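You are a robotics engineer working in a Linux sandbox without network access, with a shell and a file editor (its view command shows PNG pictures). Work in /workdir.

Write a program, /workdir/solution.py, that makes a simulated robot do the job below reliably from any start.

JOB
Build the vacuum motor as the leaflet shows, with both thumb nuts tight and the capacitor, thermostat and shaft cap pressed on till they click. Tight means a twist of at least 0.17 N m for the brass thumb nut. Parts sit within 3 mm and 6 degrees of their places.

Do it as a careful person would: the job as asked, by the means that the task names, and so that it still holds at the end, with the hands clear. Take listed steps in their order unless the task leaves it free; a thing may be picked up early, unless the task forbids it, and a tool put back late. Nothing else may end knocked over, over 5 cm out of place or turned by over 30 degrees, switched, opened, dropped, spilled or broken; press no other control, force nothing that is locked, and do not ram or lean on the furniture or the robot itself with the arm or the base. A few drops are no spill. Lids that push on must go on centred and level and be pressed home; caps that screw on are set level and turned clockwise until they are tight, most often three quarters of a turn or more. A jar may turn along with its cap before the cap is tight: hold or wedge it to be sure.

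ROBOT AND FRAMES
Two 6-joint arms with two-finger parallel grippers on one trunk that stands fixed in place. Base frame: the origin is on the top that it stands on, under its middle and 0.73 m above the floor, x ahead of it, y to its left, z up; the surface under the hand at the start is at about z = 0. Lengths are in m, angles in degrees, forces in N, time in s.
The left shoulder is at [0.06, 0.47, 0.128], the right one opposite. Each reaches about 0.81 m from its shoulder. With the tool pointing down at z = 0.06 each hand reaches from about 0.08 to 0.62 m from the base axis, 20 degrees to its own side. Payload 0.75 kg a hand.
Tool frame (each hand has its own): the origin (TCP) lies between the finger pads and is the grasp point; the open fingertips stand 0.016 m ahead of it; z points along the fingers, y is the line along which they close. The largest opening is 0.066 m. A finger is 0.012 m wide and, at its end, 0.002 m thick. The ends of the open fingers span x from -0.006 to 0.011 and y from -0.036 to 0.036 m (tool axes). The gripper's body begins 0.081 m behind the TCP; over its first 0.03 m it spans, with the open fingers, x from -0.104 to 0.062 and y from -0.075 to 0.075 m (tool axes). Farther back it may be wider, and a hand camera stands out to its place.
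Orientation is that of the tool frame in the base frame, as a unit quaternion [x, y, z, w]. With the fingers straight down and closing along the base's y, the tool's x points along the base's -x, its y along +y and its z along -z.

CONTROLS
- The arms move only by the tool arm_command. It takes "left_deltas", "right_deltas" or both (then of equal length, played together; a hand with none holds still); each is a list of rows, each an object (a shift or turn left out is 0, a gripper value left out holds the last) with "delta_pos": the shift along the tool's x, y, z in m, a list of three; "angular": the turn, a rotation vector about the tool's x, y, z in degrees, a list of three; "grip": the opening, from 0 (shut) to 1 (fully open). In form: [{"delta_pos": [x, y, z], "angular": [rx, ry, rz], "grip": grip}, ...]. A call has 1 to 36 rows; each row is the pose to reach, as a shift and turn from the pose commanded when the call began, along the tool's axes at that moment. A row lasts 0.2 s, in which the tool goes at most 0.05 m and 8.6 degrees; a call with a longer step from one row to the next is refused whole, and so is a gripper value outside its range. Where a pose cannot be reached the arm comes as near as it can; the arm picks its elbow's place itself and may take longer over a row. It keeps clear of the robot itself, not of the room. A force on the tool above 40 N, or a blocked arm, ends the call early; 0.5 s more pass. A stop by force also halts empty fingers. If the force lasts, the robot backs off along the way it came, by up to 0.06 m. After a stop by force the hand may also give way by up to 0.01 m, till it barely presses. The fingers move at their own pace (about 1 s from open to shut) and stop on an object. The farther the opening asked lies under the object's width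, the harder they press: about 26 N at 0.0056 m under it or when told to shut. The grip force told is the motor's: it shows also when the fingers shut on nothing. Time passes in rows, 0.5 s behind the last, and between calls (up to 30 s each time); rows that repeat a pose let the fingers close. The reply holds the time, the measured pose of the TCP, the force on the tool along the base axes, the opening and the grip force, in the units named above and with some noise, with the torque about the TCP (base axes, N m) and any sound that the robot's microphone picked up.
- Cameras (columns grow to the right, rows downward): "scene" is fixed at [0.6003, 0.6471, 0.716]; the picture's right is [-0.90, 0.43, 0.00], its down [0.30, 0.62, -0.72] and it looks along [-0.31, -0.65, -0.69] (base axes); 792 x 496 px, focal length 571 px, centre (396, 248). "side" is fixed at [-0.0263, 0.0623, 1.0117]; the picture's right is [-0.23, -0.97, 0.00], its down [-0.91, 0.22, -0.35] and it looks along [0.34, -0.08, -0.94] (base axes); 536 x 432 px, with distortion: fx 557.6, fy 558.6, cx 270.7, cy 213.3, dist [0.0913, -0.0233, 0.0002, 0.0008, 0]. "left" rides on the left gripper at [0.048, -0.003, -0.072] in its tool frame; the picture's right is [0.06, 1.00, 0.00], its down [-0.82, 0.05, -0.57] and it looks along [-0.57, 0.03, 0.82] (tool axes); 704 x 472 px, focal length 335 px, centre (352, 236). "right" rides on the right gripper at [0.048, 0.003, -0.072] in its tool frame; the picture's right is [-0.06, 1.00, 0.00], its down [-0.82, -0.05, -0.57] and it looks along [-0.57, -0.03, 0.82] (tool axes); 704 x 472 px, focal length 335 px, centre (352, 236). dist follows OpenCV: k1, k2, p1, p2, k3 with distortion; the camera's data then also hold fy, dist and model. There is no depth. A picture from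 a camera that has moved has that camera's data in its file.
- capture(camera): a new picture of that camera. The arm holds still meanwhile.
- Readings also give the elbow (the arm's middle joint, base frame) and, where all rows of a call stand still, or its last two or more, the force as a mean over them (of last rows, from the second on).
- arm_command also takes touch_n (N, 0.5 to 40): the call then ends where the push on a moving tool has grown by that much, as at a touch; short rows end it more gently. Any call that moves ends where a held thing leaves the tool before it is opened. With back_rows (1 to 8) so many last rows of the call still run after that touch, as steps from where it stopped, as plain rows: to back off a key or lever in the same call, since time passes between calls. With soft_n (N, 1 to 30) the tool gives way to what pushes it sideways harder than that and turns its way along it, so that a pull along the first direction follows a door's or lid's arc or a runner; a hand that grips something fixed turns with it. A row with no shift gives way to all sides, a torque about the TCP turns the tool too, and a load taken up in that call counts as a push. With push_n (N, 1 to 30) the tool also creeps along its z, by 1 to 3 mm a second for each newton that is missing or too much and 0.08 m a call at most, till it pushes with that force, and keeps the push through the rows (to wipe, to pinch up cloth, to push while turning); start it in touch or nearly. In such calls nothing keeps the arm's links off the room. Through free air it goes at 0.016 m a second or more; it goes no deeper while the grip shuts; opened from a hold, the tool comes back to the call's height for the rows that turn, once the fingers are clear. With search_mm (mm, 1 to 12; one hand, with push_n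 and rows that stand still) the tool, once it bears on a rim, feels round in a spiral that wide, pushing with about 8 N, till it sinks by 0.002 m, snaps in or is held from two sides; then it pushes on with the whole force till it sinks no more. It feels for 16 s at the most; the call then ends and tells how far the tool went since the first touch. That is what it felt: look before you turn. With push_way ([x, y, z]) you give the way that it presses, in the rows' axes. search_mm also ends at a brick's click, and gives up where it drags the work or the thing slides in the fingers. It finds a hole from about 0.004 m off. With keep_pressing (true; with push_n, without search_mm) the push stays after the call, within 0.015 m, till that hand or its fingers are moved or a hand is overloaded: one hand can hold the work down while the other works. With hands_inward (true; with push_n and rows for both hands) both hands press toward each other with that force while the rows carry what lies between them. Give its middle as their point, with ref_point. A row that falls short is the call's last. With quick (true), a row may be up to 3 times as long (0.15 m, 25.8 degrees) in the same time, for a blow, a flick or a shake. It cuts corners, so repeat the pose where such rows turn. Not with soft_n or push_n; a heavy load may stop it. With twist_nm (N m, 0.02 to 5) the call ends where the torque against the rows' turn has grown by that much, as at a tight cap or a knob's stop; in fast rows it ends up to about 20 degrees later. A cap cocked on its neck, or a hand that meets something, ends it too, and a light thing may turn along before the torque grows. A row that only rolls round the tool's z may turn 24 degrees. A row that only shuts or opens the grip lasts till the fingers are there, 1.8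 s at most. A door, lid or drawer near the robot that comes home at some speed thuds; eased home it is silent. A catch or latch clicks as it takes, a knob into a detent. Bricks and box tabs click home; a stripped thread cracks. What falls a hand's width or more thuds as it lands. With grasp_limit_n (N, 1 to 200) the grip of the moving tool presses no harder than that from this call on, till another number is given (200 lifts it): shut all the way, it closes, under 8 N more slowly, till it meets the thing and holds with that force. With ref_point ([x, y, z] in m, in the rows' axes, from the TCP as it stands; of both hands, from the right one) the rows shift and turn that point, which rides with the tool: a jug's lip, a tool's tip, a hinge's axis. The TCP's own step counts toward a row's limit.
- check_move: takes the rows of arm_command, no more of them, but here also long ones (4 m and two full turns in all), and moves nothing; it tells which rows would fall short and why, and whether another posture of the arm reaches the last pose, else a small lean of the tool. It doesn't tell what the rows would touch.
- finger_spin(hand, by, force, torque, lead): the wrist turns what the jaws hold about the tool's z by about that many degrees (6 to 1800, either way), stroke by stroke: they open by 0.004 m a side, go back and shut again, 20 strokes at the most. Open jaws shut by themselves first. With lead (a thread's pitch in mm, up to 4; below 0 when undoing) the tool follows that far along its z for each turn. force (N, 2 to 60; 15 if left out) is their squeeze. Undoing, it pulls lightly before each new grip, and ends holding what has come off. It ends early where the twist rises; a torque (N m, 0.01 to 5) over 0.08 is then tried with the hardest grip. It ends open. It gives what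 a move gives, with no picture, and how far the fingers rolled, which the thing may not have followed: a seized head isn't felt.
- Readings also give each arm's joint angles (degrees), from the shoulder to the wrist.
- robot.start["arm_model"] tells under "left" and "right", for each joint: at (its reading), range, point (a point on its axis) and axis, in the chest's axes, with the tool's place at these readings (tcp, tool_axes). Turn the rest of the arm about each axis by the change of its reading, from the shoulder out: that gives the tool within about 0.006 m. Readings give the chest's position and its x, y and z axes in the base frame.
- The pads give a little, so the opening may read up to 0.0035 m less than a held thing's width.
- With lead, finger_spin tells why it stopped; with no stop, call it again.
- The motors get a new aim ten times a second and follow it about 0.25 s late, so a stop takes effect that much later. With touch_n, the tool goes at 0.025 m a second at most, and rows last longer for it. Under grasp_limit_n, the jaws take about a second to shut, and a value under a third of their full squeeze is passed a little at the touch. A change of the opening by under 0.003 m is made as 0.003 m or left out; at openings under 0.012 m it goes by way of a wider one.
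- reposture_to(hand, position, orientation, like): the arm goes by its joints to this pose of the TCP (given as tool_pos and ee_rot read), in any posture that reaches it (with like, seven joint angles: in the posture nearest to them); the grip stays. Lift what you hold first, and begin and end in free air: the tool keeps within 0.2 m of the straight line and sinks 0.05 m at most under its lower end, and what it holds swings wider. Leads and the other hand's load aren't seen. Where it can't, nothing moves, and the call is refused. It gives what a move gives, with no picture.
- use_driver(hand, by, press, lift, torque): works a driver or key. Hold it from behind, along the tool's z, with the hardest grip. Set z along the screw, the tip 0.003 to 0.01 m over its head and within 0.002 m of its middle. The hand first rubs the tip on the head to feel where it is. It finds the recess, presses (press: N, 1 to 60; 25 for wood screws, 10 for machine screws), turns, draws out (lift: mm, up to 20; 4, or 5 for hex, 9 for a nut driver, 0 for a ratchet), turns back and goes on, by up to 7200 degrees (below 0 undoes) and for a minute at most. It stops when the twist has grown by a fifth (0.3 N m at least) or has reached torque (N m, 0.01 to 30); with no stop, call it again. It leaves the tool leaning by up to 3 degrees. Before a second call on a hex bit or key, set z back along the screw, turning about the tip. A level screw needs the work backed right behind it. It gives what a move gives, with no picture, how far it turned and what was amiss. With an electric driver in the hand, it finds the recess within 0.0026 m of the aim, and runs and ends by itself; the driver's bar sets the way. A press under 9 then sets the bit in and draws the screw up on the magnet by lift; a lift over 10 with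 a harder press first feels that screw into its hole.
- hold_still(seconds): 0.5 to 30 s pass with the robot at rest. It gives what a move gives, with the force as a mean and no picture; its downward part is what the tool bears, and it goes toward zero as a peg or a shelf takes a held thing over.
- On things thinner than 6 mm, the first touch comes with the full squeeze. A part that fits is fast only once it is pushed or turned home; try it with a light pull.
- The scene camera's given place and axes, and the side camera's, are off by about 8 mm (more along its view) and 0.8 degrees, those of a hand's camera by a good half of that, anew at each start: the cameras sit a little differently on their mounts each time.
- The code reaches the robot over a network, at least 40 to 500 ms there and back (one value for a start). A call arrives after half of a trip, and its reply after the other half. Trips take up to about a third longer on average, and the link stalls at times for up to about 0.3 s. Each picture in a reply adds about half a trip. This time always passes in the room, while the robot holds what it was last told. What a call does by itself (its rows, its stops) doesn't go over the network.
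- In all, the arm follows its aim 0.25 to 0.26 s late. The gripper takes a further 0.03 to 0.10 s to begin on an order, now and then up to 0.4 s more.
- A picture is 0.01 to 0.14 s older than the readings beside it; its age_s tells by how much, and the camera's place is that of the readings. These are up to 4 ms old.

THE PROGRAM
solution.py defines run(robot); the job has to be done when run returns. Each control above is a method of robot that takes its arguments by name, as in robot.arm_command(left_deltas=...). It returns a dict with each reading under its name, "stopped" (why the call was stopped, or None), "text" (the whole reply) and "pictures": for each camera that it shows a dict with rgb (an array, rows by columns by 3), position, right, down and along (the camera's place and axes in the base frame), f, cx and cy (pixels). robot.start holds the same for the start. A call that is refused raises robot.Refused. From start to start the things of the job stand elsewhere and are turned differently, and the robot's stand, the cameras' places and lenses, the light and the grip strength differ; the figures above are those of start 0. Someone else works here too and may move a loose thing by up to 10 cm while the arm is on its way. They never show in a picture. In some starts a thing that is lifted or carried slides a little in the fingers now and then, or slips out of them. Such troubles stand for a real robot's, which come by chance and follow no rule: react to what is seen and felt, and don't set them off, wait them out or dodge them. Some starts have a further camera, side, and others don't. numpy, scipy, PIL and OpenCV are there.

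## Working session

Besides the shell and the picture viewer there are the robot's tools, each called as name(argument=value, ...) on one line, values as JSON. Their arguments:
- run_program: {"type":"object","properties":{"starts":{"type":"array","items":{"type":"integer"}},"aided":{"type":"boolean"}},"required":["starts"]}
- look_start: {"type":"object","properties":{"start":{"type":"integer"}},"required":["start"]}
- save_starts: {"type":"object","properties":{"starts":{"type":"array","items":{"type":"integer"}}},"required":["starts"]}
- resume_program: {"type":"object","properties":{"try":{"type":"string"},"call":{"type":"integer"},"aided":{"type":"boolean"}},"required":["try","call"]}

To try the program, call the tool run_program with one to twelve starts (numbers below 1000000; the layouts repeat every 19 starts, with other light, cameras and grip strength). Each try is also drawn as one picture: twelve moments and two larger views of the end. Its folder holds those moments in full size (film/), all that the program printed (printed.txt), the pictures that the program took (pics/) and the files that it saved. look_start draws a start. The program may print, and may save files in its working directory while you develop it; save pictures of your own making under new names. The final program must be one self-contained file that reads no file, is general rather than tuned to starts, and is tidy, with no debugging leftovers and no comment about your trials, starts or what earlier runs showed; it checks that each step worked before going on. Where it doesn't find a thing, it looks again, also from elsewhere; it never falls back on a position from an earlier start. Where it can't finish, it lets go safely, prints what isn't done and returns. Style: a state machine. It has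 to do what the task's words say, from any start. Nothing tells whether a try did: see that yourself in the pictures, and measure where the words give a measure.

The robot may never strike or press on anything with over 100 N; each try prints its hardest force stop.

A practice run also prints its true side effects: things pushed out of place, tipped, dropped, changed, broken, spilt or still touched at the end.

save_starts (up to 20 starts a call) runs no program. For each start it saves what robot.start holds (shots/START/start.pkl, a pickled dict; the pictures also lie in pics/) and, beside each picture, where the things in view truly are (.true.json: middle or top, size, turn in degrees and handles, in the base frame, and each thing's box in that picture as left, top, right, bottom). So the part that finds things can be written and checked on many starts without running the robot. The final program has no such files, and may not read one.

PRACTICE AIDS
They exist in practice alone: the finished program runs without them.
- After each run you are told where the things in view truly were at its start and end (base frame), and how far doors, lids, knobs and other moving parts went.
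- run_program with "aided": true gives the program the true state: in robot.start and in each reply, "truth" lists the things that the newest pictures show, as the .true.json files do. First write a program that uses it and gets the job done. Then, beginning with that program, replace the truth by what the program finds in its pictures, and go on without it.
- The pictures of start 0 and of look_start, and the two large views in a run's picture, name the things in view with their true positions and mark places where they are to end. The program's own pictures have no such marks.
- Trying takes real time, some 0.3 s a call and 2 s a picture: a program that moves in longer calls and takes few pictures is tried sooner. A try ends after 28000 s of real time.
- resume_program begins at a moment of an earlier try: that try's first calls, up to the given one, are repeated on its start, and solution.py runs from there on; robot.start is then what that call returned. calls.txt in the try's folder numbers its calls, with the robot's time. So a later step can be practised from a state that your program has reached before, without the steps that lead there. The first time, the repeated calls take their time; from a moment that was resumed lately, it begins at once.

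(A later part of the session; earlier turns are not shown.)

```bash
cd /workdir; cat src/90_job*
```

```text
# ---------------------------------------------------------------- the job

SURVEY = [(0.24, 0.42, 0.22, -10), (0.37, 0.40, 0.22, -5), (0.37, 0.22, 0.235, 3), (0.33, 0.07, 0.235, 7),
          (0.22, 0.05, 0.235, 0), (0.12, 0.07, 0.23, 0), (0.11, 0.24, 0.22, -5), (0.24, 0.24, 0.225, -10)]
HOUSING_VIEWS = [(0.28, 12, 0, 0), (0.25, 22, 0, 85), (0.25, 28, 50, 0), (0.34, 42, 0, 0), (0.25, 28, -50, 0),
                 (0.25, 22, 0, -85), (0.23, 32, 0, -150)]
ATTEMPTS, MOST_PECKS = 10, 18


class Job:
    """The state machine: each state is a method that returns the next one. Trouble in any state leads to recover."""

    def __init__(self, robot):
        self.robot = robot
        self.arms = [Arm(robot, name) for name in ("left", "right")]
        self.scene = Scene(self.arms)
        self.todo, self.doubts, self.troubles = list(STEPS), [], []
        self.thing = self.goal = self.move = self.carry = self.seat = self.sweep = None
        self.gates, self.pictures = [], []
        self.released = self.snug = self.tight = False
        self.tours = self.moves = self.pecks = self.turned = self.tugs = 0

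    def run(self, state):
        while state:
            try:
                state = state()
            except (Trouble, self.robot.Refused) as trouble:
                self.troubles.append(str(trouble))
                state = self.recover if len(self.troubles) < ATTEMPTS + 3 else self.report

    @property
    def step(self):
        return self.todo[0]

    # ------------------------------------------------------------ going and looking

    def go(self, arm, tool, opening=OPENING):
        """Takes a hand, with what it holds, through free air to a pose; returns False if there is no way."""
        carry = self.carry if self.carry and self.carry.arm is arm else None
        load = carry and (carry.kind.shape, carry.held)
        legs = self.scene.route(arm, tool, carry.grasp.width if carry else max(opening, arm.width), load)
        for leg in legs or ():
            arm.follow(leg, 0.03 if carry else 0.04, None if carry else opening)
        return legs is not None

    def park(self, arm):
        home = pose(tool_axes(0, 0), (0.25, arm.side * 0.42, 0.25))
        if np.linalg.norm(gap(arm.tool, home)[:3]) > 0.03 and not self.go(arm, home):
            arm.glide(arm.within_reach(shift(z=0.03) @ arm.tool), pace=0.015)
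            if not self.go(arm, home):
                raise Trouble("there is no way to the arm's resting place")

    def view(self, arm, tools):
        """A picture from the first of the poses that the hand can get to, or None."""
        obstacles = self.scene.obstacles()
        for tool in tools:
            if arm.reaches(tool) and min(self.scene.clearance(arm, tool, OPENING, obstacles)) > 0.02 and self.go(arm, tool):
                return arm.look()
        return None

    def tour(self, arm):
        """Pictures of the arm's half of the bench; no two tours take them from the same places."""
        aside = 0.03 * about(Z, 137.5 * self.tours)[:, 0] * (self.tours > 0)
        turned = 20 * math.sin(2 * self.tours)
        pictures = [self.view(arm, [pose(tool_axes(lean, turned), aside + (x, arm.side * y, z + up)) for up in (0, 0.025, 0.05)])
                    for x, y, z, lean in SURVEY]
        return [picture for picture in pictures if picture]

    def take_stock(self, pictures):
        """Finds the loose parts in pictures; returns whether all are there."""
        stock = {kind: sum(step.kind is kind for step in self.todo) if kind.grips else 1 for kind in KINDS.values()}
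        self.scene.things = [Thing(seen.kind, seen.frame, seen.slant) for seen in spot(pictures, self.scene, stock)]
        return sum(bool(thing.kind.grips) for thing in self.scene.things) == len(self.todo)

    def side_view(self, arm, thing, others):
        """Keeps a picture of a thing from a new side; returns whether there was a way to take it."""
        scene, known = self.scene, [thing.centre - picture.camera[:3, 3] for picture in self.pictures + others]
        cloud = apply(thing.frame, thing.kind.shape.cloud[::9])
        picture = self.view(arm, lookout(scene, arm, cloud, scene.bodies(), scene.obstacles(), known)[:6])
        self.pictures += [picture] if picture else []
        return picture is not None

    def update(self, found):
        self.scene.things.remove(self.thing)
        self.thing = Thing(found.kind, found.frame, found.slant, found.mark)
        self.scene.things.append(self.thing)

    def examine(self, last):
        """The part as the close pictures show it; its exact place is taken from the last that has all of it in view."""
        scene, thing, pictures = self.scene, self.thing, self.pictures + last
        seen = spot(pictures, scene, {thing.kind: 1}, thing)
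        clearest = seen and max((last or pictures)[::-1], key=lambda picture: min(share_in_view(picture, seen[0]), 0.9))
        found = seen and sharpened(seen[0], with_odds(clearest, scene))
        if not found or found.quality < 0.3:
            raise Trouble("the part is not where it was")
        found.lead = seen[0].lead
        if thing.kind.shape is CAPACITOR:
            found.mark = thing.mark * (thing.frame[:3, 2] @ found.frame[:3, 2]) + sum(print_on_top(each, scene, found) for each in pictures)
            if found.mark < 0:
                found.frame, found.mark = found.frame @ thing.kind.over, -found.mark
        return found

    def watch(self):
        """Looks at the held part and its goal with both hands."""
        carry = self.carry
        carry.drift(0.3)
        own, other = carry.arm.look(), self.scene.other(carry.arm).look()
        carry.check(own)
        if not any([carry.watch(own), carry.watch(other)]):
            raise Trouble("the motor is not where it was")

    def let_go(self, opening, rise):
        arm, self.carry = self.carry.arm, None
        arm.relax()
        arm.grip(opening)
        arm.glide(arm.within_reach(shift(z=rise) @ arm.tool), pace=0.015)

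    def lay(self, site, frame):
        """Leaves the held part on the bench."""
        carry, arm = self.carry, self.carry.arm
        if not self.go(arm, shift(z=0.035) @ carry.tool_for(frame, carry.grasp.frame)):
            raise Trouble("there is no way to the part's resting place")
        with contextlib.suppress(Trouble):
            carry.check(arm.look())
        tool = carry.tool_for(frame)
        arm.glide(shift(z=0.008) @ tool, pace=0.01)
        arm.glide(shift(z=-0.004) @ tool, pace=0.004, free=False)
        self.thing, self.pictures = Thing(carry.kind, carry.part, mark=self.thing.mark), []
        self.scene.things.append(self.thing)
        self.let_go(site.opening(carry.grasp), site.rise)

    # ------------------------------------------------------------ states: finding

    def survey(self):
        """Looks over the bench with both hands, and learns the arms' errors from views of the housing."""
        scene, overview, close_ups = self.scene, [], []
        for arm in self.arms[::-1]:
            arm.jump(pose(tool_axes(10, -arm.side * 30), (0.28, arm.side * 0.3, 0.27)))
            self.park(arm)
        for arm in self.arms:
            pictures = self.tour(arm)
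            arm.find_fingers(pictures)
            overview += pictures
            deck = find_deck(overview, scene) if scene.housing is None else apply(scene.housing, DECK * MM * Z)
            for distance, lean, aside, roll in HOUSING_VIEWS:
                axes = tool_axes(lean, heading(deck - arm.shoulder) + arm.side * aside, arm.side * roll)
                picture = self.view(arm, [viewpoint(arm, deck, distance, axes)])
                if picture:
                    close_ups.append(picture)
                    if scene.housing is None:
                        scene.put_housing(sight_housing(picture, scene, deck))
            self.park(arm)
        self.tours += 1
        if scene.calibrate([copy.copy(picture) for picture in close_ups]) < 6:
            self.scene = Scene(self.arms)
            raise Trouble("the housing was not found")
        scene.mat = find_mat(overview)
        return self.choose if self.take_stock(overview) else self.search

    def search(self):
        """Looks over the bench anew, a second time from other places if a part is missing."""
        pictures = []
        for _ in range(2):
            for arm in self.arms:
                pictures += self.tour(arm)
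                self.park(arm)
            self.tours += 1
            self.scene.find_motor(pictures)
            if self.take_stock(pictures):
                break
        kind = self.step.kind
        if self.released and sum(thing.kind is kind for thing in self.scene.things) < sum(step.kind is kind for step in self.todo):
            if self.step.ending == "screw" and not self.tight:
                return self.revisit
            self.doubts.append(f"the {kind.name} was fitted, but not seen in its place afterwards")
            return self.tick_off
        self.released = False
        return self.choose

    # ------------------------------------------------------------ states: fetching

    def choose(self):
        """Picks the part for the next step."""
        goal = apply(self.scene.housing @ self.step.place, np.zeros(3))
        things = [thing for thing in self.scene.things if thing.kind is self.step.kind]
        if not things:
            raise Trouble("the part was not found")
        self.thing = min(things, key=lambda thing: np.linalg.norm(thing.centre - goal))
        self.pictures, self.moves, self.turned, self.tugs, self.snug, self.tight = [], 0, 0, 0, False, False
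        return self.plan

    def plan(self):
        """Plans the part's next move: to the motor, or to a place where it can be taken with a better grasp."""
        self.goal, self.moves = self.step.site(self.scene, self.thing), self.moves + 1
        self.move = next_move(self.scene, self.thing, self.goal, 0.4 * self.moves)
        if self.move is None and self.pictures or self.moves > 10:
            raise Trouble("no grasp was found")
        return self.approach if self.move else self.study

    def study(self):
        """Looks from two sides at a part that seems to lie so that it cannot be taken."""
        arm = min(self.arms, key=lambda arm: np.linalg.norm(self.thing.centre - arm.shoulder))
        self.park(self.scene.other(arm))
        if not any([self.side_view(arm, self.thing, []) for _ in range(2)]):
            raise Trouble("there is no way to the part")
        self.update(self.examine([]))
        return self.plan

    def approach(self):
        """Looks at the part from near by and from over it, and from the sides while its pose is in doubt."""
        scene, move, thing, arm = self.scene, self.move, self.thing, self.move.arm
        self.park(scene.other(arm))
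        over = shift(z=move.source.rise) @ move.start @ move.grasp.frame
        near = self.view(arm, [viewpoint(arm, thing.centre, away + thing.kind.shape.radius, over[:3, :3]) for away in (0.15, 0.2)])
        if not self.go(arm, over):
            raise Trouble("there is no way to the part")
        last = [picture for picture in (near, arm.look()) if picture]
        found = self.examine(last)
        while len(self.pictures) < 3 and (found.lead < 0.15 or not (self.pictures or alike(found, thing)) or not found.marked):
            if not self.side_view(arm, found, last):
                break
            found = self.examine(last)
        self.update(found)
        start = thing.kind.nearest_twin(found.frame, move.start)
        if np.linalg.norm(found.centre - thing.centre) > 0.008 or np.linalg.norm(gap(start, move.start)[3:]) > 0.12:
            return self.plan
        if np.linalg.norm(gap(arm.tool, over)[:3]) > 0.02 and not self.go(arm, over):
            raise Trouble("there is no way to the part")
        move.start = start
        return self.grasp

    def grasp(self):
        """Takes the part, lifts it and looks how it sits in the fingers."""
        move, arm = self.move, self.move.arm
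        tool = move.start @ move.grasp.frame
        up = unit(Z - tool[2, 1] * tool[:3, 1])
        arm.glide(shift(*up * 0.025) @ tool, grip=move.source.opening(move.grasp))
        arm.glide(shift(*up * 0.008) @ tool, pace=0.008)
        arm.glide(tool, pace=0.005, free=False)
        arm.relax()
        arm.grip(0)
        self.scene.things.remove(self.thing)
        self.carry, arm.burden = Carry(self.scene, move), self.thing.kind.weight
        self.carry.held[:3, 3] += (apply(inverse(arm.tool) @ tool, TIP) - TIP) * [1, 0, 1]
        arm.glide(shift(z=0.035) @ tool, pace=0.01)
        self.carry.check(arm.look())
        return self.bring if move.target is self.goal else self.put_down

    def put_down(self):
        """Leaves the part where it can be taken with a better grasp."""
        self.lay(self.move.target, self.move.end)
        return self.plan

    # ------------------------------------------------------------ states: fitting

    def bring(self):
        """Holds the part over its place, and the other hand's camera beside it."""
        scene, move, carry, step = self.scene, self.move, self.carry, self.step
        arm, helper = move.arm, scene.other(move.arm)
        self.seat, self.gates, self.pecks = shift(z=-step.drop) @ inverse(scene.housing) @ move.end, list(step.gates), 0
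        height, mates = self.gates[0]
        carry.aim_at(shift(z=height) @ self.seat, mates)
        if not self.go(arm, shift(z=HOVER) @ carry.tool_for(carry.goal, move.grasp.frame)):
            raise Trouble("there is no way to the motor")
        lowest = shift(z=-HOVER - height) @ arm.tool
        obstacles = np.vstack([scene.obstacles(), arm.cloud(), arm.cloud(lowest), apply(carry.part, carry.kind.shape.cloud)])
        target = apply(carry.goal, post(0, 0, 0.008, 0.002, 0.015))
        views = lookout(scene, helper, target, hand_at(arm.tool, move.grasp.width) + scene.bodies(), obstacles,
                        [target.mean(0) - (arm.tool @ arm.mount)[:3, 3]])
        for tool in views[:8]:
            if self.go(helper, tool):
                break
        return self.insert

    def insert(self):
        """Takes the part through its next gate; where it meets a rim, tries places round about."""
        carry, arm = self.carry, self.carry.arm
        height, mates = self.gates[0]
        carry.aim_at(shift(z=height) @ self.seat, mates)
        self.watch()
        arm.glide(carry.tool_at(0.010), pace=0.008)
        self.watch()
        for attempt in range(MOST_PECKS - self.pecks):
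            aside = 0.0005 * math.sqrt(attempt) * about(Z, 137.5 * self.pecks)[:2, 0]
            arm.glide(carry.tool_at(0.004, aside), pace=0.004)
            if carry.sink(-0.004, aside, 0.0018) or carry.bottomed:
                del self.gates[0]
                return self.insert if self.gates else self.lower
            self.pecks += 1
            arm.glide(carry.tool_at(0.010, aside), pace=0.008, free=False)
            if attempt % 3 == 2:
                carry.aim_at(carry.place, mates if attempt % 2 else [])
                self.watch()
        raise Trouble("the part does not go in")

    def lower(self):
        """Takes the part down to its seat, or a nut to the start of its thread."""
        carry, arm, step = self.carry, self.carry.arm, self.step
        aside, slack = carry.offset[:2, 3], 0.006 if step.ending == "click" else 0.005
        bottom = -THREAD_START - 0.002 if step.ending == "screw" else step.drop - step.gates[-1][0] - 0.002
        for attempt in range(6):
            stages = np.arange(bottom, carry.offset[2, 3] - 0.004, 0.015)[:0:-1]
            if all(carry.sink(stage, aside, 0.004) for stage in stages) and carry.sink(bottom, aside, slack):
                return {"rest": self.release, "click": self.click, "screw": self.centre}[step.ending]
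            if carry.offset[2, 3] > -0.007:
                self.gates, self.pecks = step.gates[-1:], self.pecks + 3
                arm.glide(carry.tool_at(0.010, aside), pace=0.008, free=False)
                return self.insert
            aside = aside / 2 + 0.001 * about(Z, 137.5 * attempt)[:2, 0]
            arm.glide(carry.tool_at(min(carry.offset[2, 3] + 0.006, -0.005), aside), pace=0.004, free=False)
            self.watch()
        raise Trouble("the part sticks on its way down")

    def click(self):
        """Presses harder and harder until the part is heard to click."""
        carry, arm = self.carry, self.carry.arm
        for force in (12, 17, 22, 27, 32, 36):
            if not arm.clicked:
                arm.press(carry.tool_at(-self.step.gates[-1][0], carry.offset[:2, 3]), force)
        if not arm.clicked:
            raise Trouble("the part does not click")
        return self.release

    def centre(self):
        """Sets the open hand round the nut, with the wrist's axis on that of the stud."""
        carry, arm = self.carry, self.carry.arm
        arm.relax()
        self.released = True
        arm.grip(carry.grasp.width + ELBOWROOM)
        for attempt in range(5):
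            carry.drift(1)
            if not carry.watch(arm.look()):
                raise Trouble("the motor is not where it was")
            tool = shift(z=-0.001) @ carry.coaxial()
            miss = gap(arm.tool @ shift(*TIP), tool @ shift(*TIP))
            if attempt == 4 or np.linalg.norm(miss[:2]) < 0.002 and abs(miss[2]) < 0.004 and np.linalg.norm(miss[3:]) < 0.03:
                break
            arm.glide(tool, pace=0.003)
            arm.relax()
        self.sweep = carry.sweep(carry.grasp.width + ELBOWROOM)
        if np.ptp(self.sweep) < 20:
            raise Trouble("there is no room to turn the nut")
        return self.tighten if self.snug else self.screw

    def screw(self):
        """Runs the nut down by some sweeps of the wrist; towards the end in short steps, to feel when it is snug."""
        start, end = self.sweep
        if self.turned > MOST_TURNING:
            raise Trouble("the nut does not get tight")
        for _ in range(3):
            self.carry.take_nut(start)
            count = math.ceil((end - start) / 14) if self.turned > FREE_TURNING else 1
            for roll in np.linspace(start, end, count + 1)[1:]:
                self.turned += (end - start) / count
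                self.snug = self.carry.arm.wring(roll) > SNUG_TWIST
                if self.snug:
                    return self.centre
        return self.centre

    def tighten(self):
        """Tugs at the snug nut in small steps, till the twist is full or the pads have slid over a rib of its knurl."""
        start, twists = self.sweep.mean() - 18, [0]
        self.carry.take_nut(start)
        for roll in start + np.arange(3, 37, 3):
            twists.append(self.carry.arm.wring(roll))
            if np.mean(twists[-2:]) > TIGHT_TWISTS[self.tugs]:
                self.tight = True
                return self.release
        self.turned += 36
        self.snug = np.convolve(twists, [0.5, 0.5]).max() > SNUG_TWIST
        self.tugs += int(self.snug)
        if self.tugs < len(TIGHT_TWISTS):
            return self.centre
        self.doubts.append("a thumb nut is as tight as the fingers can turn it, which may be too little")
        self.tight = True
        return self.release

    def revisit(self):
        """Takes the hand back to a nut that is on its stud but not tight."""
        scene, move = self.scene, self.move
        if not self.go(move.arm, shift(z=0.03) @ scene.housing @ self.seat @ move.grasp.frame, move.grasp.width + 0.01):
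            raise Trouble("there is no way to the nut")
        self.carry, self.turned = Carry(scene, move), min(self.turned, FREE_TURNING + 1)
        self.carry.aim_at(shift(z=self.step.gates[0][0]) @ self.seat, [])
        return self.centre

    def release(self):
        self.released = True
        self.let_go(self.goal.opening(self.move.grasp), self.goal.rise)
        return self.inspect

    def inspect(self):
        """Checks that the part sits in its place, from further places if it is not seen at once."""
        scene, shape, arm = self.scene, self.step.kind.shape, self.move.arm
        if any([scene.shows(each.look(), shape, self.seat) for each in self.arms]):
            return self.tick_off
        self.park(scene.other(arm))
        views = lookout(scene, arm, apply(scene.housing @ self.seat, shape.cloud[::9]), scene.bodies(), scene.obstacles())
        for first in (0, 6, 12):
            picture = self.view(arm, views[first:first + 6])
            if picture and scene.shows(picture, shape, self.seat):
                return self.tick_off
        raise Trouble("the part is not seen in its place")

    def tick_off(self):
        self.scene.built.append((self.todo.pop(0).kind.shape, self.seat))
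        self.scene.failed.clear()
        self.troubles, self.released = [], False
        for arm in self.arms:
            arm.sounds.clear()
        return self.choose if self.todo else self.retire

    # ------------------------------------------------------------ states: mending and ending

    def recover(self):
        """Gets the hands out of the work, lays back what is held, and starts the step afresh with a new look."""
        carry, move = self.carry, self.move
        if move:
            self.scene.failed.append((move.arm, move.grasp))
        if carry and (self.released or not carry.holds or len(self.troubles) > ATTEMPTS):
            self.let_go(min(carry.grasp.width + 0.008, OPENING), carry.way_up(self.step) + 0.03)
        elif carry:
            carry.arm.glide(shift(z=carry.way_up(self.step)) @ carry.arm.tool, pace=0.008, free=False)
            self.park(self.scene.other(carry.arm))
            self.lay(move.source, move.start)
        for arm in self.arms:
            self.park(arm)
            arm.jump(arm.tool)
            arm.sounds.clear()
        return self.report if len(self.troubles) >= ATTEMPTS else self.survey if self.scene.housing is None else self.search

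    def retire(self):
        for arm in self.arms:
            self.park(arm)
        return self.report

    def report(self):
        if self.todo:
            print(f"Stopped, since {self.troubles[-1]}. Not fitted: {', '.join(step.kind.name for step in self.todo)}.")
        else:
            print("The motor is built.")
        for doubt in self.doubts:
            print(f"Not confirmed: {doubt}.")


def run(robot):
    job = Job(robot)
    job.run(job.survey)
```

```bash
cd /workdir; cat src/10_geom.py src/50_arm.py
```

```text
import contextlib
import copy
import functools
import itertools
import math
import re

import cv2
import numpy as np
from scipy import ndimage
from scipy.optimize import linear_sum_assignment
from scipy.spatial import ConvexHull, cKDTree
from scipy.spatial.transform import Rotation

MM = 0.001
X, Y, Z = np.eye(3)


# ---------------------------------------------------------------- poses

def turn(vector):
    """Rotation matrix of a rotation vector in radians."""
    return cv2.Rodrigues(np.asarray(vector, float))[0]


def turn_vector(rotation):
    if rotation.trace() > 2.9999:
        return (rotation - rotation.T)[[2, 0, 1], [1, 2, 0]] / 2
    return cv2.Rodrigues(rotation)[0][:, 0]


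def about(axis, degrees):
    """The rotation about a unit axis by one angle or by each of many."""
    x, y, z = axis
    cross, angle = np.array([[0, -z, y], [z, 0, -x], [-y, x, 0]]), np.radians(degrees)[..., None, None]
    return np.eye(3) + np.sin(angle) * cross + (1 - np.cos(angle)) * (cross @ cross)


def pose(rotation=np.eye(3), position=(0, 0, 0)):
    result = np.zeros(np.shape(rotation)[:-2] + (4, 4))
    result[..., :3, :3], result[..., :3, 3], result[..., 3, 3] = rotation, position, 1
    return result


def shift(x=0.0, y=0.0, z=0.0):
    return pose(position=(x, y, z))


def inverse(frame):
    return np.linalg.inv(frame)


def apply(frame, points):
    return np.asarray(points) @ frame[:3, :3].T + frame[:3, 3]


def unit(vector):
    return vector / (np.linalg.norm(vector, axis=-1, keepdims=True) + 1e-12)


def angle_between(a, b):
    return math.degrees(math.acos(np.clip(unit(a) @ unit(b), -1, 1)))


def swing(a, b):
    """The shortest rotation that takes direction a to direction b."""
    axis = np.cross(a, b)
    if np.linalg.norm(axis) < 1e-9:
        axis = np.cross(a, X if abs(unit(a)[0]) < 0.9 else Y)
    return about(unit(axis), angle_between(a, b))


def nudge(frame, step):
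    """The frame shifted by step[:3] and turned about its own origin by step[3:]."""
    return pose(turn(step[3:]) @ frame[:3, :3], frame[:3, 3] + step[:3])


def gap(start, goal):
    """The step that nudges start onto goal."""
    return np.r_[goal[:3, 3] - start[:3, 3], turn_vector(goal[:3, :3] @ start[:3, :3].T)]


def wrap(degrees, period=360):
    return (degrees + period / 2) % period - period / 2


def heading(vector):
    return math.degrees(math.atan2(vector[1], vector[0]))


# ---------------------------------------------------------------- the hand's shape, in its tool frame

OPENING = 0.066
FOREARM_RADIUS = 0.04
TIP = np.array([2.5, 0, 17]) * MM
FINGER_SECTIONS = [(17.6, -2.5, 7.5, 0, 2), (-25, -17.5, 21, 4, 22), (-47, -27, 33, 6, 27), (-75, -17, 26, 8, 27)]


def corners(xs, ys, zs):
    return np.array([(x, y, z) for x in xs for y in ys for z in zs], float) * MM


FINGER = [Hull(np.vstack([corners((x0, x1), (y0, y1), [z]) for z, x0, x1, y0, y1 in FINGER_SECTIONS[i:i + 2]])) for i in range(3)]
WHOLE_FINGER = Hull(np.vstack([piece.points for piece in FINGER]))
BODY = [Hull(points) for points in (
    corners((-17, 26), (-77, 77), (-103, -73)), corners((25, 64), (-10, 10), (-92, -71)),
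    corners((-36, 28), (-28, 28), (-150, -80)), corners((-36, 36), (-36, 36), (-265, -150)),
    np.vstack([corners([x], (-27, 27), [z]) for x, z in
               ((-98, -101), (-114, -130), (-70, -148), (-52, -116), (-30, -115), (-30, -140))]))]


def fingers_at(opening):
    """The pieces of both fingers, each with its place in the tool frame."""
    return [(piece, np.diag([1, side, 1, 1]) @ shift(y=opening / 2)) for piece in FINGER for side in SIDES]


def hand_at(tool, opening):
    return [(piece, tool @ place) for piece, place in fingers_at(opening)] + [(piece, tool) for piece in BODY]


@functools.lru_cache(maxsize=64)
def hand_corners(opening):
    return np.vstack([apply(place, piece.points) for piece, place in fingers_at(opening)]), np.vstack([piece.points for piece in BODY])


def hand_distances(points, tool, opening):
    """How far the nearest of the points lie from the fingers and from the body of a hand at that pose."""
    x, y, z = local = tool[:3, :3].T @ (points - tool[:3, 3]).T
    low, high = (z < 0.04) & (abs(x) < 0.05) & (abs(y) < opening / 2 + 0.045), (z < -0.04) & (abs(y) < 0.11) & (x < 0.1)
    fingers = WHOLE_FINGER.distances(np.array([x[low], abs(y[low]) - opening / 2, z[low]])).min(initial=0.04)
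    local = local[:, high]
    return np.array([fingers, min(piece.distances(local).min(initial=0.04) for piece in BODY)])


def finger_edges(opening):
    lines = []
    for side in SIDES:
        def at(x, y, z):
            return x, side * (opening / MM / 2 + y), z
        lines += [(at(-2.3, -0.3, 16), at(7.4, -0.3, 16)), (at(-2.3, -0.3, 16), at(-19.8, 4.6, -32.5)),
                  (at(7.4, 1.7, 16), at(14, 15.8, -16.5))]
    return Wire(*lines)


def tool_axes(lean, towards, roll=0):
    """The fingers point down, leant towards a heading; with no roll the camera is under the hand."""
    return about(Z, towards) @ about(Y, 180 - lean) @ about(Z, roll)


# ---------------------------------------------------------------- the arms

class Trouble(Exception):
    """A step went wrong in a way that a new look may mend."""


class Slip(Trouble):
    """The fingers lost their hold."""


class Arm:
    """One arm. Joint angles are in degrees as the motors read them; tool poses are true ones."""

    LOWEST = np.array([-165, -95, 25, -150, 14, -168.0])
    HIGHEST = np.array([165, 66, 168, 150, 121, 168.0])
    LOADS = np.array([[0, 0, 0], [1, 0.45, 0.12], [0, 1, 0.3], [0, 0, 0], [0, 0, 1], [0, 0, 0]])
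    SAG, SAG_BY_LOAD = np.array([[0, -0.18, 0.1, 0, 0, 0], [0, -0.88, -0.63, 0, -0.15, 0]])
    FRICTION, FRICTION_BY_LOAD = np.array([[0.24, 0.32, 0.42, 0.2, 0.2, 0.18], [0, 0.51, 0, 0, 0.08, 0]])
    STIFFNESS = np.array([63, 250, 280, 43, 75, 9.0])
    ERROR_SPREAD = np.r_[0.9, 0.8, 0.9, 2.2, 1.6, 2.1, [0.45] * 6, 1.3, 0.7, 1.0, [0.3] * 3]
    MIDDLE = np.array([0, 0, 80, 0, 85, 0])

    def __init__(self, robot, name):
        self.robot, self.name = robot, name
        model = robot.start["arm_model"][name]
        points = np.array(model["point"])
        upper = points[3] - points[1]
        self.shoulder = np.round(points[1] + robot.start["chest position"], 3)
        self.side = np.sign(self.shoulder[1])
        self.lengths = np.linalg.norm([upper, points[5] - points[3], model["tcp"] - points[5]], axis=1)
        self.bend = model["at"][3] - angle_between(upper, points[5] - points[3])
        self.errors, self.skew, self.sounds, self.burden = np.zeros(len(self.ERROR_SPREAD)), np.zeros(6), [], 0
        self.read(robot.start)
        self.lose_aim()
        self.mount = self.nominal_mount = inverse(self.forward(self.joints)) @ Picture(robot.start["pictures"][name]).read

    def forward(self, joints):
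        waist, shoulder, elbow, twist, pitch, roll = np.moveaxis(joints, -1, 0)
        base = about(Z, waist)
        fore = base @ about(Y, shoulder + elbow)
        axes = fore @ about(Z, twist) @ about(Y, pitch) @ about(Z, roll)
        links = np.stack([(base @ about(Y, shoulder + self.bend))[..., 2], fore[..., 2], axes[..., 2]], -1)
        return pose(axes, self.shoulder + links @ self.lengths)

    def backward(self, frames):
        """Joint angles for one pose or many; a pose beyond reach gives an elbow below its limit."""
        upper, fore, hand = self.lengths
        wrist = frames[..., :3, 3] - hand * frames[..., :3, 2] - self.shoulder
        reach = np.linalg.norm(wrist, axis=-1)
        waist, slant = np.arctan2(wrist[..., 1], wrist[..., 0]), np.arccos(wrist[..., 2] / reach)
        back = np.arccos(np.clip((upper ** 2 + reach ** 2 - fore ** 2) / (2 * upper * reach), -1, 1))
        ahead = np.arccos(np.clip((fore ** 2 + reach ** 2 - upper ** 2) / (2 * fore * reach), -1, 1))
        arm = about(Z, np.degrees(waist)) @ about(Y, np.degrees(slant + ahead))
        rest = np.swapaxes(arm, -1, -2) @ frames[..., :3, :3]
        angles = [waist, slant - back, back + ahead, np.arctan2(rest[..., 1, 2], rest[..., 0, 2]),
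                  np.arccos(np.clip(rest[..., 2, 2], -1, 1)), np.arctan2(rest[..., 2, 1], -rest[..., 2, 0])]
        return np.degrees(np.stack(angles, -1)) + [0, -self.bend, self.bend, 0, 0, 0]

    def spare(self, joints):
        """How many degrees the joints stay inside their limits."""
        return np.minimum(joints - self.LOWEST, self.HIGHEST - joints).min(-1)

    def tool_at(self, joints, errors=None):
        """The true pose: the joints' readings are off in zero and in scale, and the hand sits a little askew."""
        errors = self.errors if errors is None else errors
        true = joints + errors[:6] + errors[6:12] * np.radians(joints - self.MIDDLE)
        return self.forward(true) @ pose(turn(np.radians(errors[15:])), errors[12:15] * MM)

    def wrist_at(self, tool):
        """The frame whose z is the axis of the wrist's roll, for a tool pose."""
        return tool @ inverse(pose(turn(np.radians(self.errors[15:])), self.errors[12:15] * MM))

    def joints_for(self, tool, rounds=3):
        joints = self.backward(tool)
        for _ in range(rounds):
            joints = self.backward(tool @ inverse(self.tool_at(joints)) @ self.forward(joints))
        return joints

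    def reaches(self, tool):
        return self.spare(self.joints_for(tool)) > 0

    def within_reach(self, tool):
        """The pose, leant a little about the fingertips if that keeps the arm away from its limits."""
        tip, leans = apply(tool, TIP), np.linspace(-15, 15, 61)
        tools = shift(*tip) @ pose(about(unit(np.cross(tip - self.shoulder, Z)), leans)) @ shift(*-tip) @ tool
        return tools[np.argmin(abs(leans) + 70 / np.maximum(self.spare(self.joints_for(tools)) + 6, 0.01))]

    @property
    def tool(self):
        return self.tool_at(self.joints)

    def forearm(self, tool):
        """For a tool pose, the wrist's place and the direction from it to the elbow."""
        upper, fore, hand = self.lengths
        wrist = tool[:3, 3] - hand * tool[:3, 2]
        back, reach = unit(self.shoulder - wrist), np.linalg.norm(self.shoulder - wrist)
        cosine = min((fore ** 2 + reach ** 2 - upper ** 2) / (2 * fore * reach), 1)
        return wrist, cosine * back + math.sqrt(1 - cosine ** 2) * unit(Z - back[2] * back)

    def forearm_distance(self, tool, points):
        wrist, way = self.forearm(tool)
        along = np.clip((points - wrist) @ way, 0, self.lengths[1])
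        return np.linalg.norm(points - wrist - along[:, None] * way, axis=1).min() - FOREARM_RADIUS

    def cloud(self, tool=None):
        """Points on the hand and the forearm."""
        tool = self.tool if tool is None else tool
        wrist, way = self.forearm(tool)
        forearm = apply(pose(swing(Z, way), wrist), post(0, 0, FOREARM_RADIUS, 0, self.lengths[1]))
        return np.vstack([apply(place, piece.cloud) for piece, place in hand_at(tool, self.width)] + [forearm])

    def read(self, reply):
        axes = Rotation.from_quat(reply[f"{self.name}_ee_rot"]).as_matrix()
        self.told = pose(axes, reply[f"{self.name}_tool_pos"])
        self.joints = self.backward(nudge(self.told, self.skew))
        self.width = reply[f"{self.name}_width"]
        self.reply = reply
        self.sounds += re.findall("snap|click|pop", "".join(re.findall("heard:.*", reply["text"])))

    @property
    def clicked(self):
        return self.sounds[-1:] in (["snap"], ["click"])

    def aim_for(self, joints, way=0, push=0):
        """The aim that brings the joints to rest at these readings, coming from a direction, and then pushes down."""
        frame = self.forward(joints)
        slopes = np.sin(np.radians([joints[1] + self.bend, joints[1] + joints[2]]))
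        loads = self.LOADS @ [*slopes, frame[:3, 2] @ about(Z, joints[0])[:, 0]]
        rises = (self.forward(joints + 0.01 * np.eye(6))[:, 2, 3] - frame[2, 3]) / math.radians(0.01)
        sag = self.SAG + self.SAG_BY_LOAD * loads + np.degrees((self.burden - push) * rises / self.STIFFNESS)
        return joints + sag + self.lag + way * (self.FRICTION + self.FRICTION_BY_LOAD * abs(loads))

    def jump(self, tool):
        """Goes through free air to a pose in such a way that the commanded pose is known afterwards."""
        aim = self.aim_for(self.joints_for(tool))
        frame = self.forward(aim)
        self.read(self.robot.reposture_to(hand=self.name, position=frame[:3, 3].tolist(), like=np.insert(aim, 2, 0).tolist(),
                                          orientation=Rotation.from_matrix(frame[:3, :3]).as_quat().tolist()))
        self.aim = aim

    def lose_aim(self):
        """After a stop the commanded pose is not known: it is taken to lie where the joints rest."""
        self.lag = np.zeros(6)
        self.aim = self.aim_for(self.joints)

    def send(self, aims, grips=None):
        """Plays joint aims as rows, with one opening or one for each."""
        grips = np.broadcast_to(grips, len(aims))
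        for first in range(0, len(aims), 36):
            back = inverse(self.forward(self.aim))
            rows = []
            for aim, grip in zip(aims[first:first + 36], grips[first:]):
                step = back @ self.forward(aim)
                rows.append({"delta_pos": step[:3, 3].tolist(), "angular": np.degrees(turn_vector(step[:3, :3])).tolist()})
                if grip is not None:
                    rows[-1]["grip"] = float(np.clip(grip / OPENING, 0, 1))
            self.read(self.robot.arm_command(**{f"{self.name}_deltas": rows}))
            self.aim = aim
            if self.reply["stopped"] or "out of reach" in self.reply["text"]:
                self.lose_aim()
                raise Slip("the part slipped") if "left the tool" in self.reply["text"] else Trouble("the arm was stopped")

    def rows_between(self, start, end, pace):
        samples = [self.forward(start + share * (end - start)) for share in np.linspace(0, 1, 9)]
        steps = np.array([gap(a, b) for a, b in zip(samples, samples[1:])])
        shifts, turns = (8 * np.linalg.norm(part, axis=1).max() for part in (steps[:, :3], steps[:, 3:]))
        count = math.ceil(max(shifts / pace, math.degrees(turns) / 7.8, abs(end - start).max() / 14, 1))
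        return [start + (end - start) * (row + 1) / count for row in range(count)]

    def follow(self, path, pace=0.04, grip=None, free=True):
        """Goes through joint readings. What they fall short by in free air is made up for in the next moves near by."""
        aims, aim, at = [], self.aim, self.joints
        for joints in path:
            way = np.clip((joints - at) / 0.1, -1, 1)
            taut = self.aim_for(at, way)
            self.lag = self.lag * np.exp(-abs(joints - at) / 12)
            if abs(taut - aim).max() > 0.3:
                aims += self.rows_between(aim, taut, 0.04)
                aim = taut
            aims += self.rows_between(aim, self.aim_for(joints, way), pace)
            aim, at = aims[-1], joints
        self.send(aims + [aim], grip)
        if free:
            self.lag = self.lag + (0.45 if pace < 0.02 else 0.2) * (path[-1] - self.joints)

    def line(self, goal):
        """Joint readings along the straight way to a pose."""
        start = self.tool
        step = gap(start, goal)
        count = math.ceil(max(np.linalg.norm(step[:3]) / 0.015, np.linalg.norm(step[3:]) / 0.1, 1))
        path = [self.joints_for(nudge(start, step * (k + 1) / count)) for k in range(count)]
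        if min(self.spare(joints) for joints in path) < -6 or abs(np.diff([self.joints] + path, axis=0)).max() > 40:
            raise Trouble("the way is out of reach")
        return path

    def glide(self, goal, **options):
        self.follow(self.line(goal), **options)

    def shove(self, depth):
        """Moves the aim further down."""
        aim = self.aim + self.joints_for(shift(z=-depth) @ self.tool) - self.joints
        self.send(self.rows_between(self.aim, aim, 0.003) + [aim])

    def press(self, goal, force, rows=4):
        """Aims at a pose, and beyond it by as much as makes the joints push straight down with a force."""
        aim = self.aim_for(self.joints_for(goal), push=force)
        self.send(self.rows_between(self.aim, aim, 0.004) + [aim] * rows)

    def relax(self):
        """Stops pressing and bearing."""
        self.burden = 0
        self.send(self.rows_between(self.aim, self.aim_for(self.joints), 0.02))

    def grip(self, opening):
        self.send([self.aim], opening)

    def rolled(self, aim, roll):
        """Rows that roll the wrist alone from an aim to an angle."""
        return list(np.linspace(aim, np.r_[aim[:5], roll], math.ceil(abs(roll - aim[5]) / 22) + 1)[1:])

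    def regrip(self, roll, opening):
        """Lets go, rolls to an angle and grips again."""
        back = [self.aim] + self.rolled(self.aim, roll)
        self.send(back + back[-1:], [opening] * len(back) + [0])

    def wring(self, roll):
        """Rolls clockwise to an angle; returns the torque against that, with the wrist's own friction in it."""
        rows = self.rolled(self.aim, roll)
        self.send(rows + rows[-1:])
        return -self.tool[:3, 2] @ self.reply[f"{self.name}_moment"]

    def look(self):
        """Takes a picture. The camera's place and the tool's readings disagree a little, which later readings are rid of."""
        picture = Picture(self.robot.capture(camera=self.name)["pictures"][self.name], self)
        frame = picture.read @ inverse(self.nominal_mount)
        self.skew = self.skew + 0.8 * (gap(self.told, frame) - self.skew)
        picture.joints = self.joints = self.backward(frame)
        picture.width = self.width
        return self.mask_fingers(picture)

    def mask_fingers(self, picture):
        picture.free[:] = 1
        for piece, place in fingers_at(picture.width):
            pixels = picture.project(apply(inverse(self.mount) @ place, piece.points))
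            cv2.fillConvexPoly(picture.free, cv2.convexHull(np.round(pixels).astype(np.int32)), 0)
        picture.free = cv2.erode(picture.free, np.ones((5, 5), np.uint8))
        return picture

    def find_fingers(self, pictures):
        """Finds how the camera sits on the hand from the fingers, which stay sharp in a blend of pictures."""
        blend = Picture({**pictures[0].data, "rgb": np.mean([picture.rgb for picture in pictures], 0)})
        fingers, expected = [(finger_edges(pictures[0].width), np.eye(4))], inverse(self.nominal_mount)
        found = max((fit(blend, fingers, expected, certainty((5, 5, 10), 0.4), slide=45, start=shift(z=depth * MM) @ expected)
                     for depth in range(-21, 25, 3)), key=lambda found: found.score)
        self.mount = inverse(found.frame)
        for picture in pictures:
            self.mask_fingers(picture)
        return found.score
```

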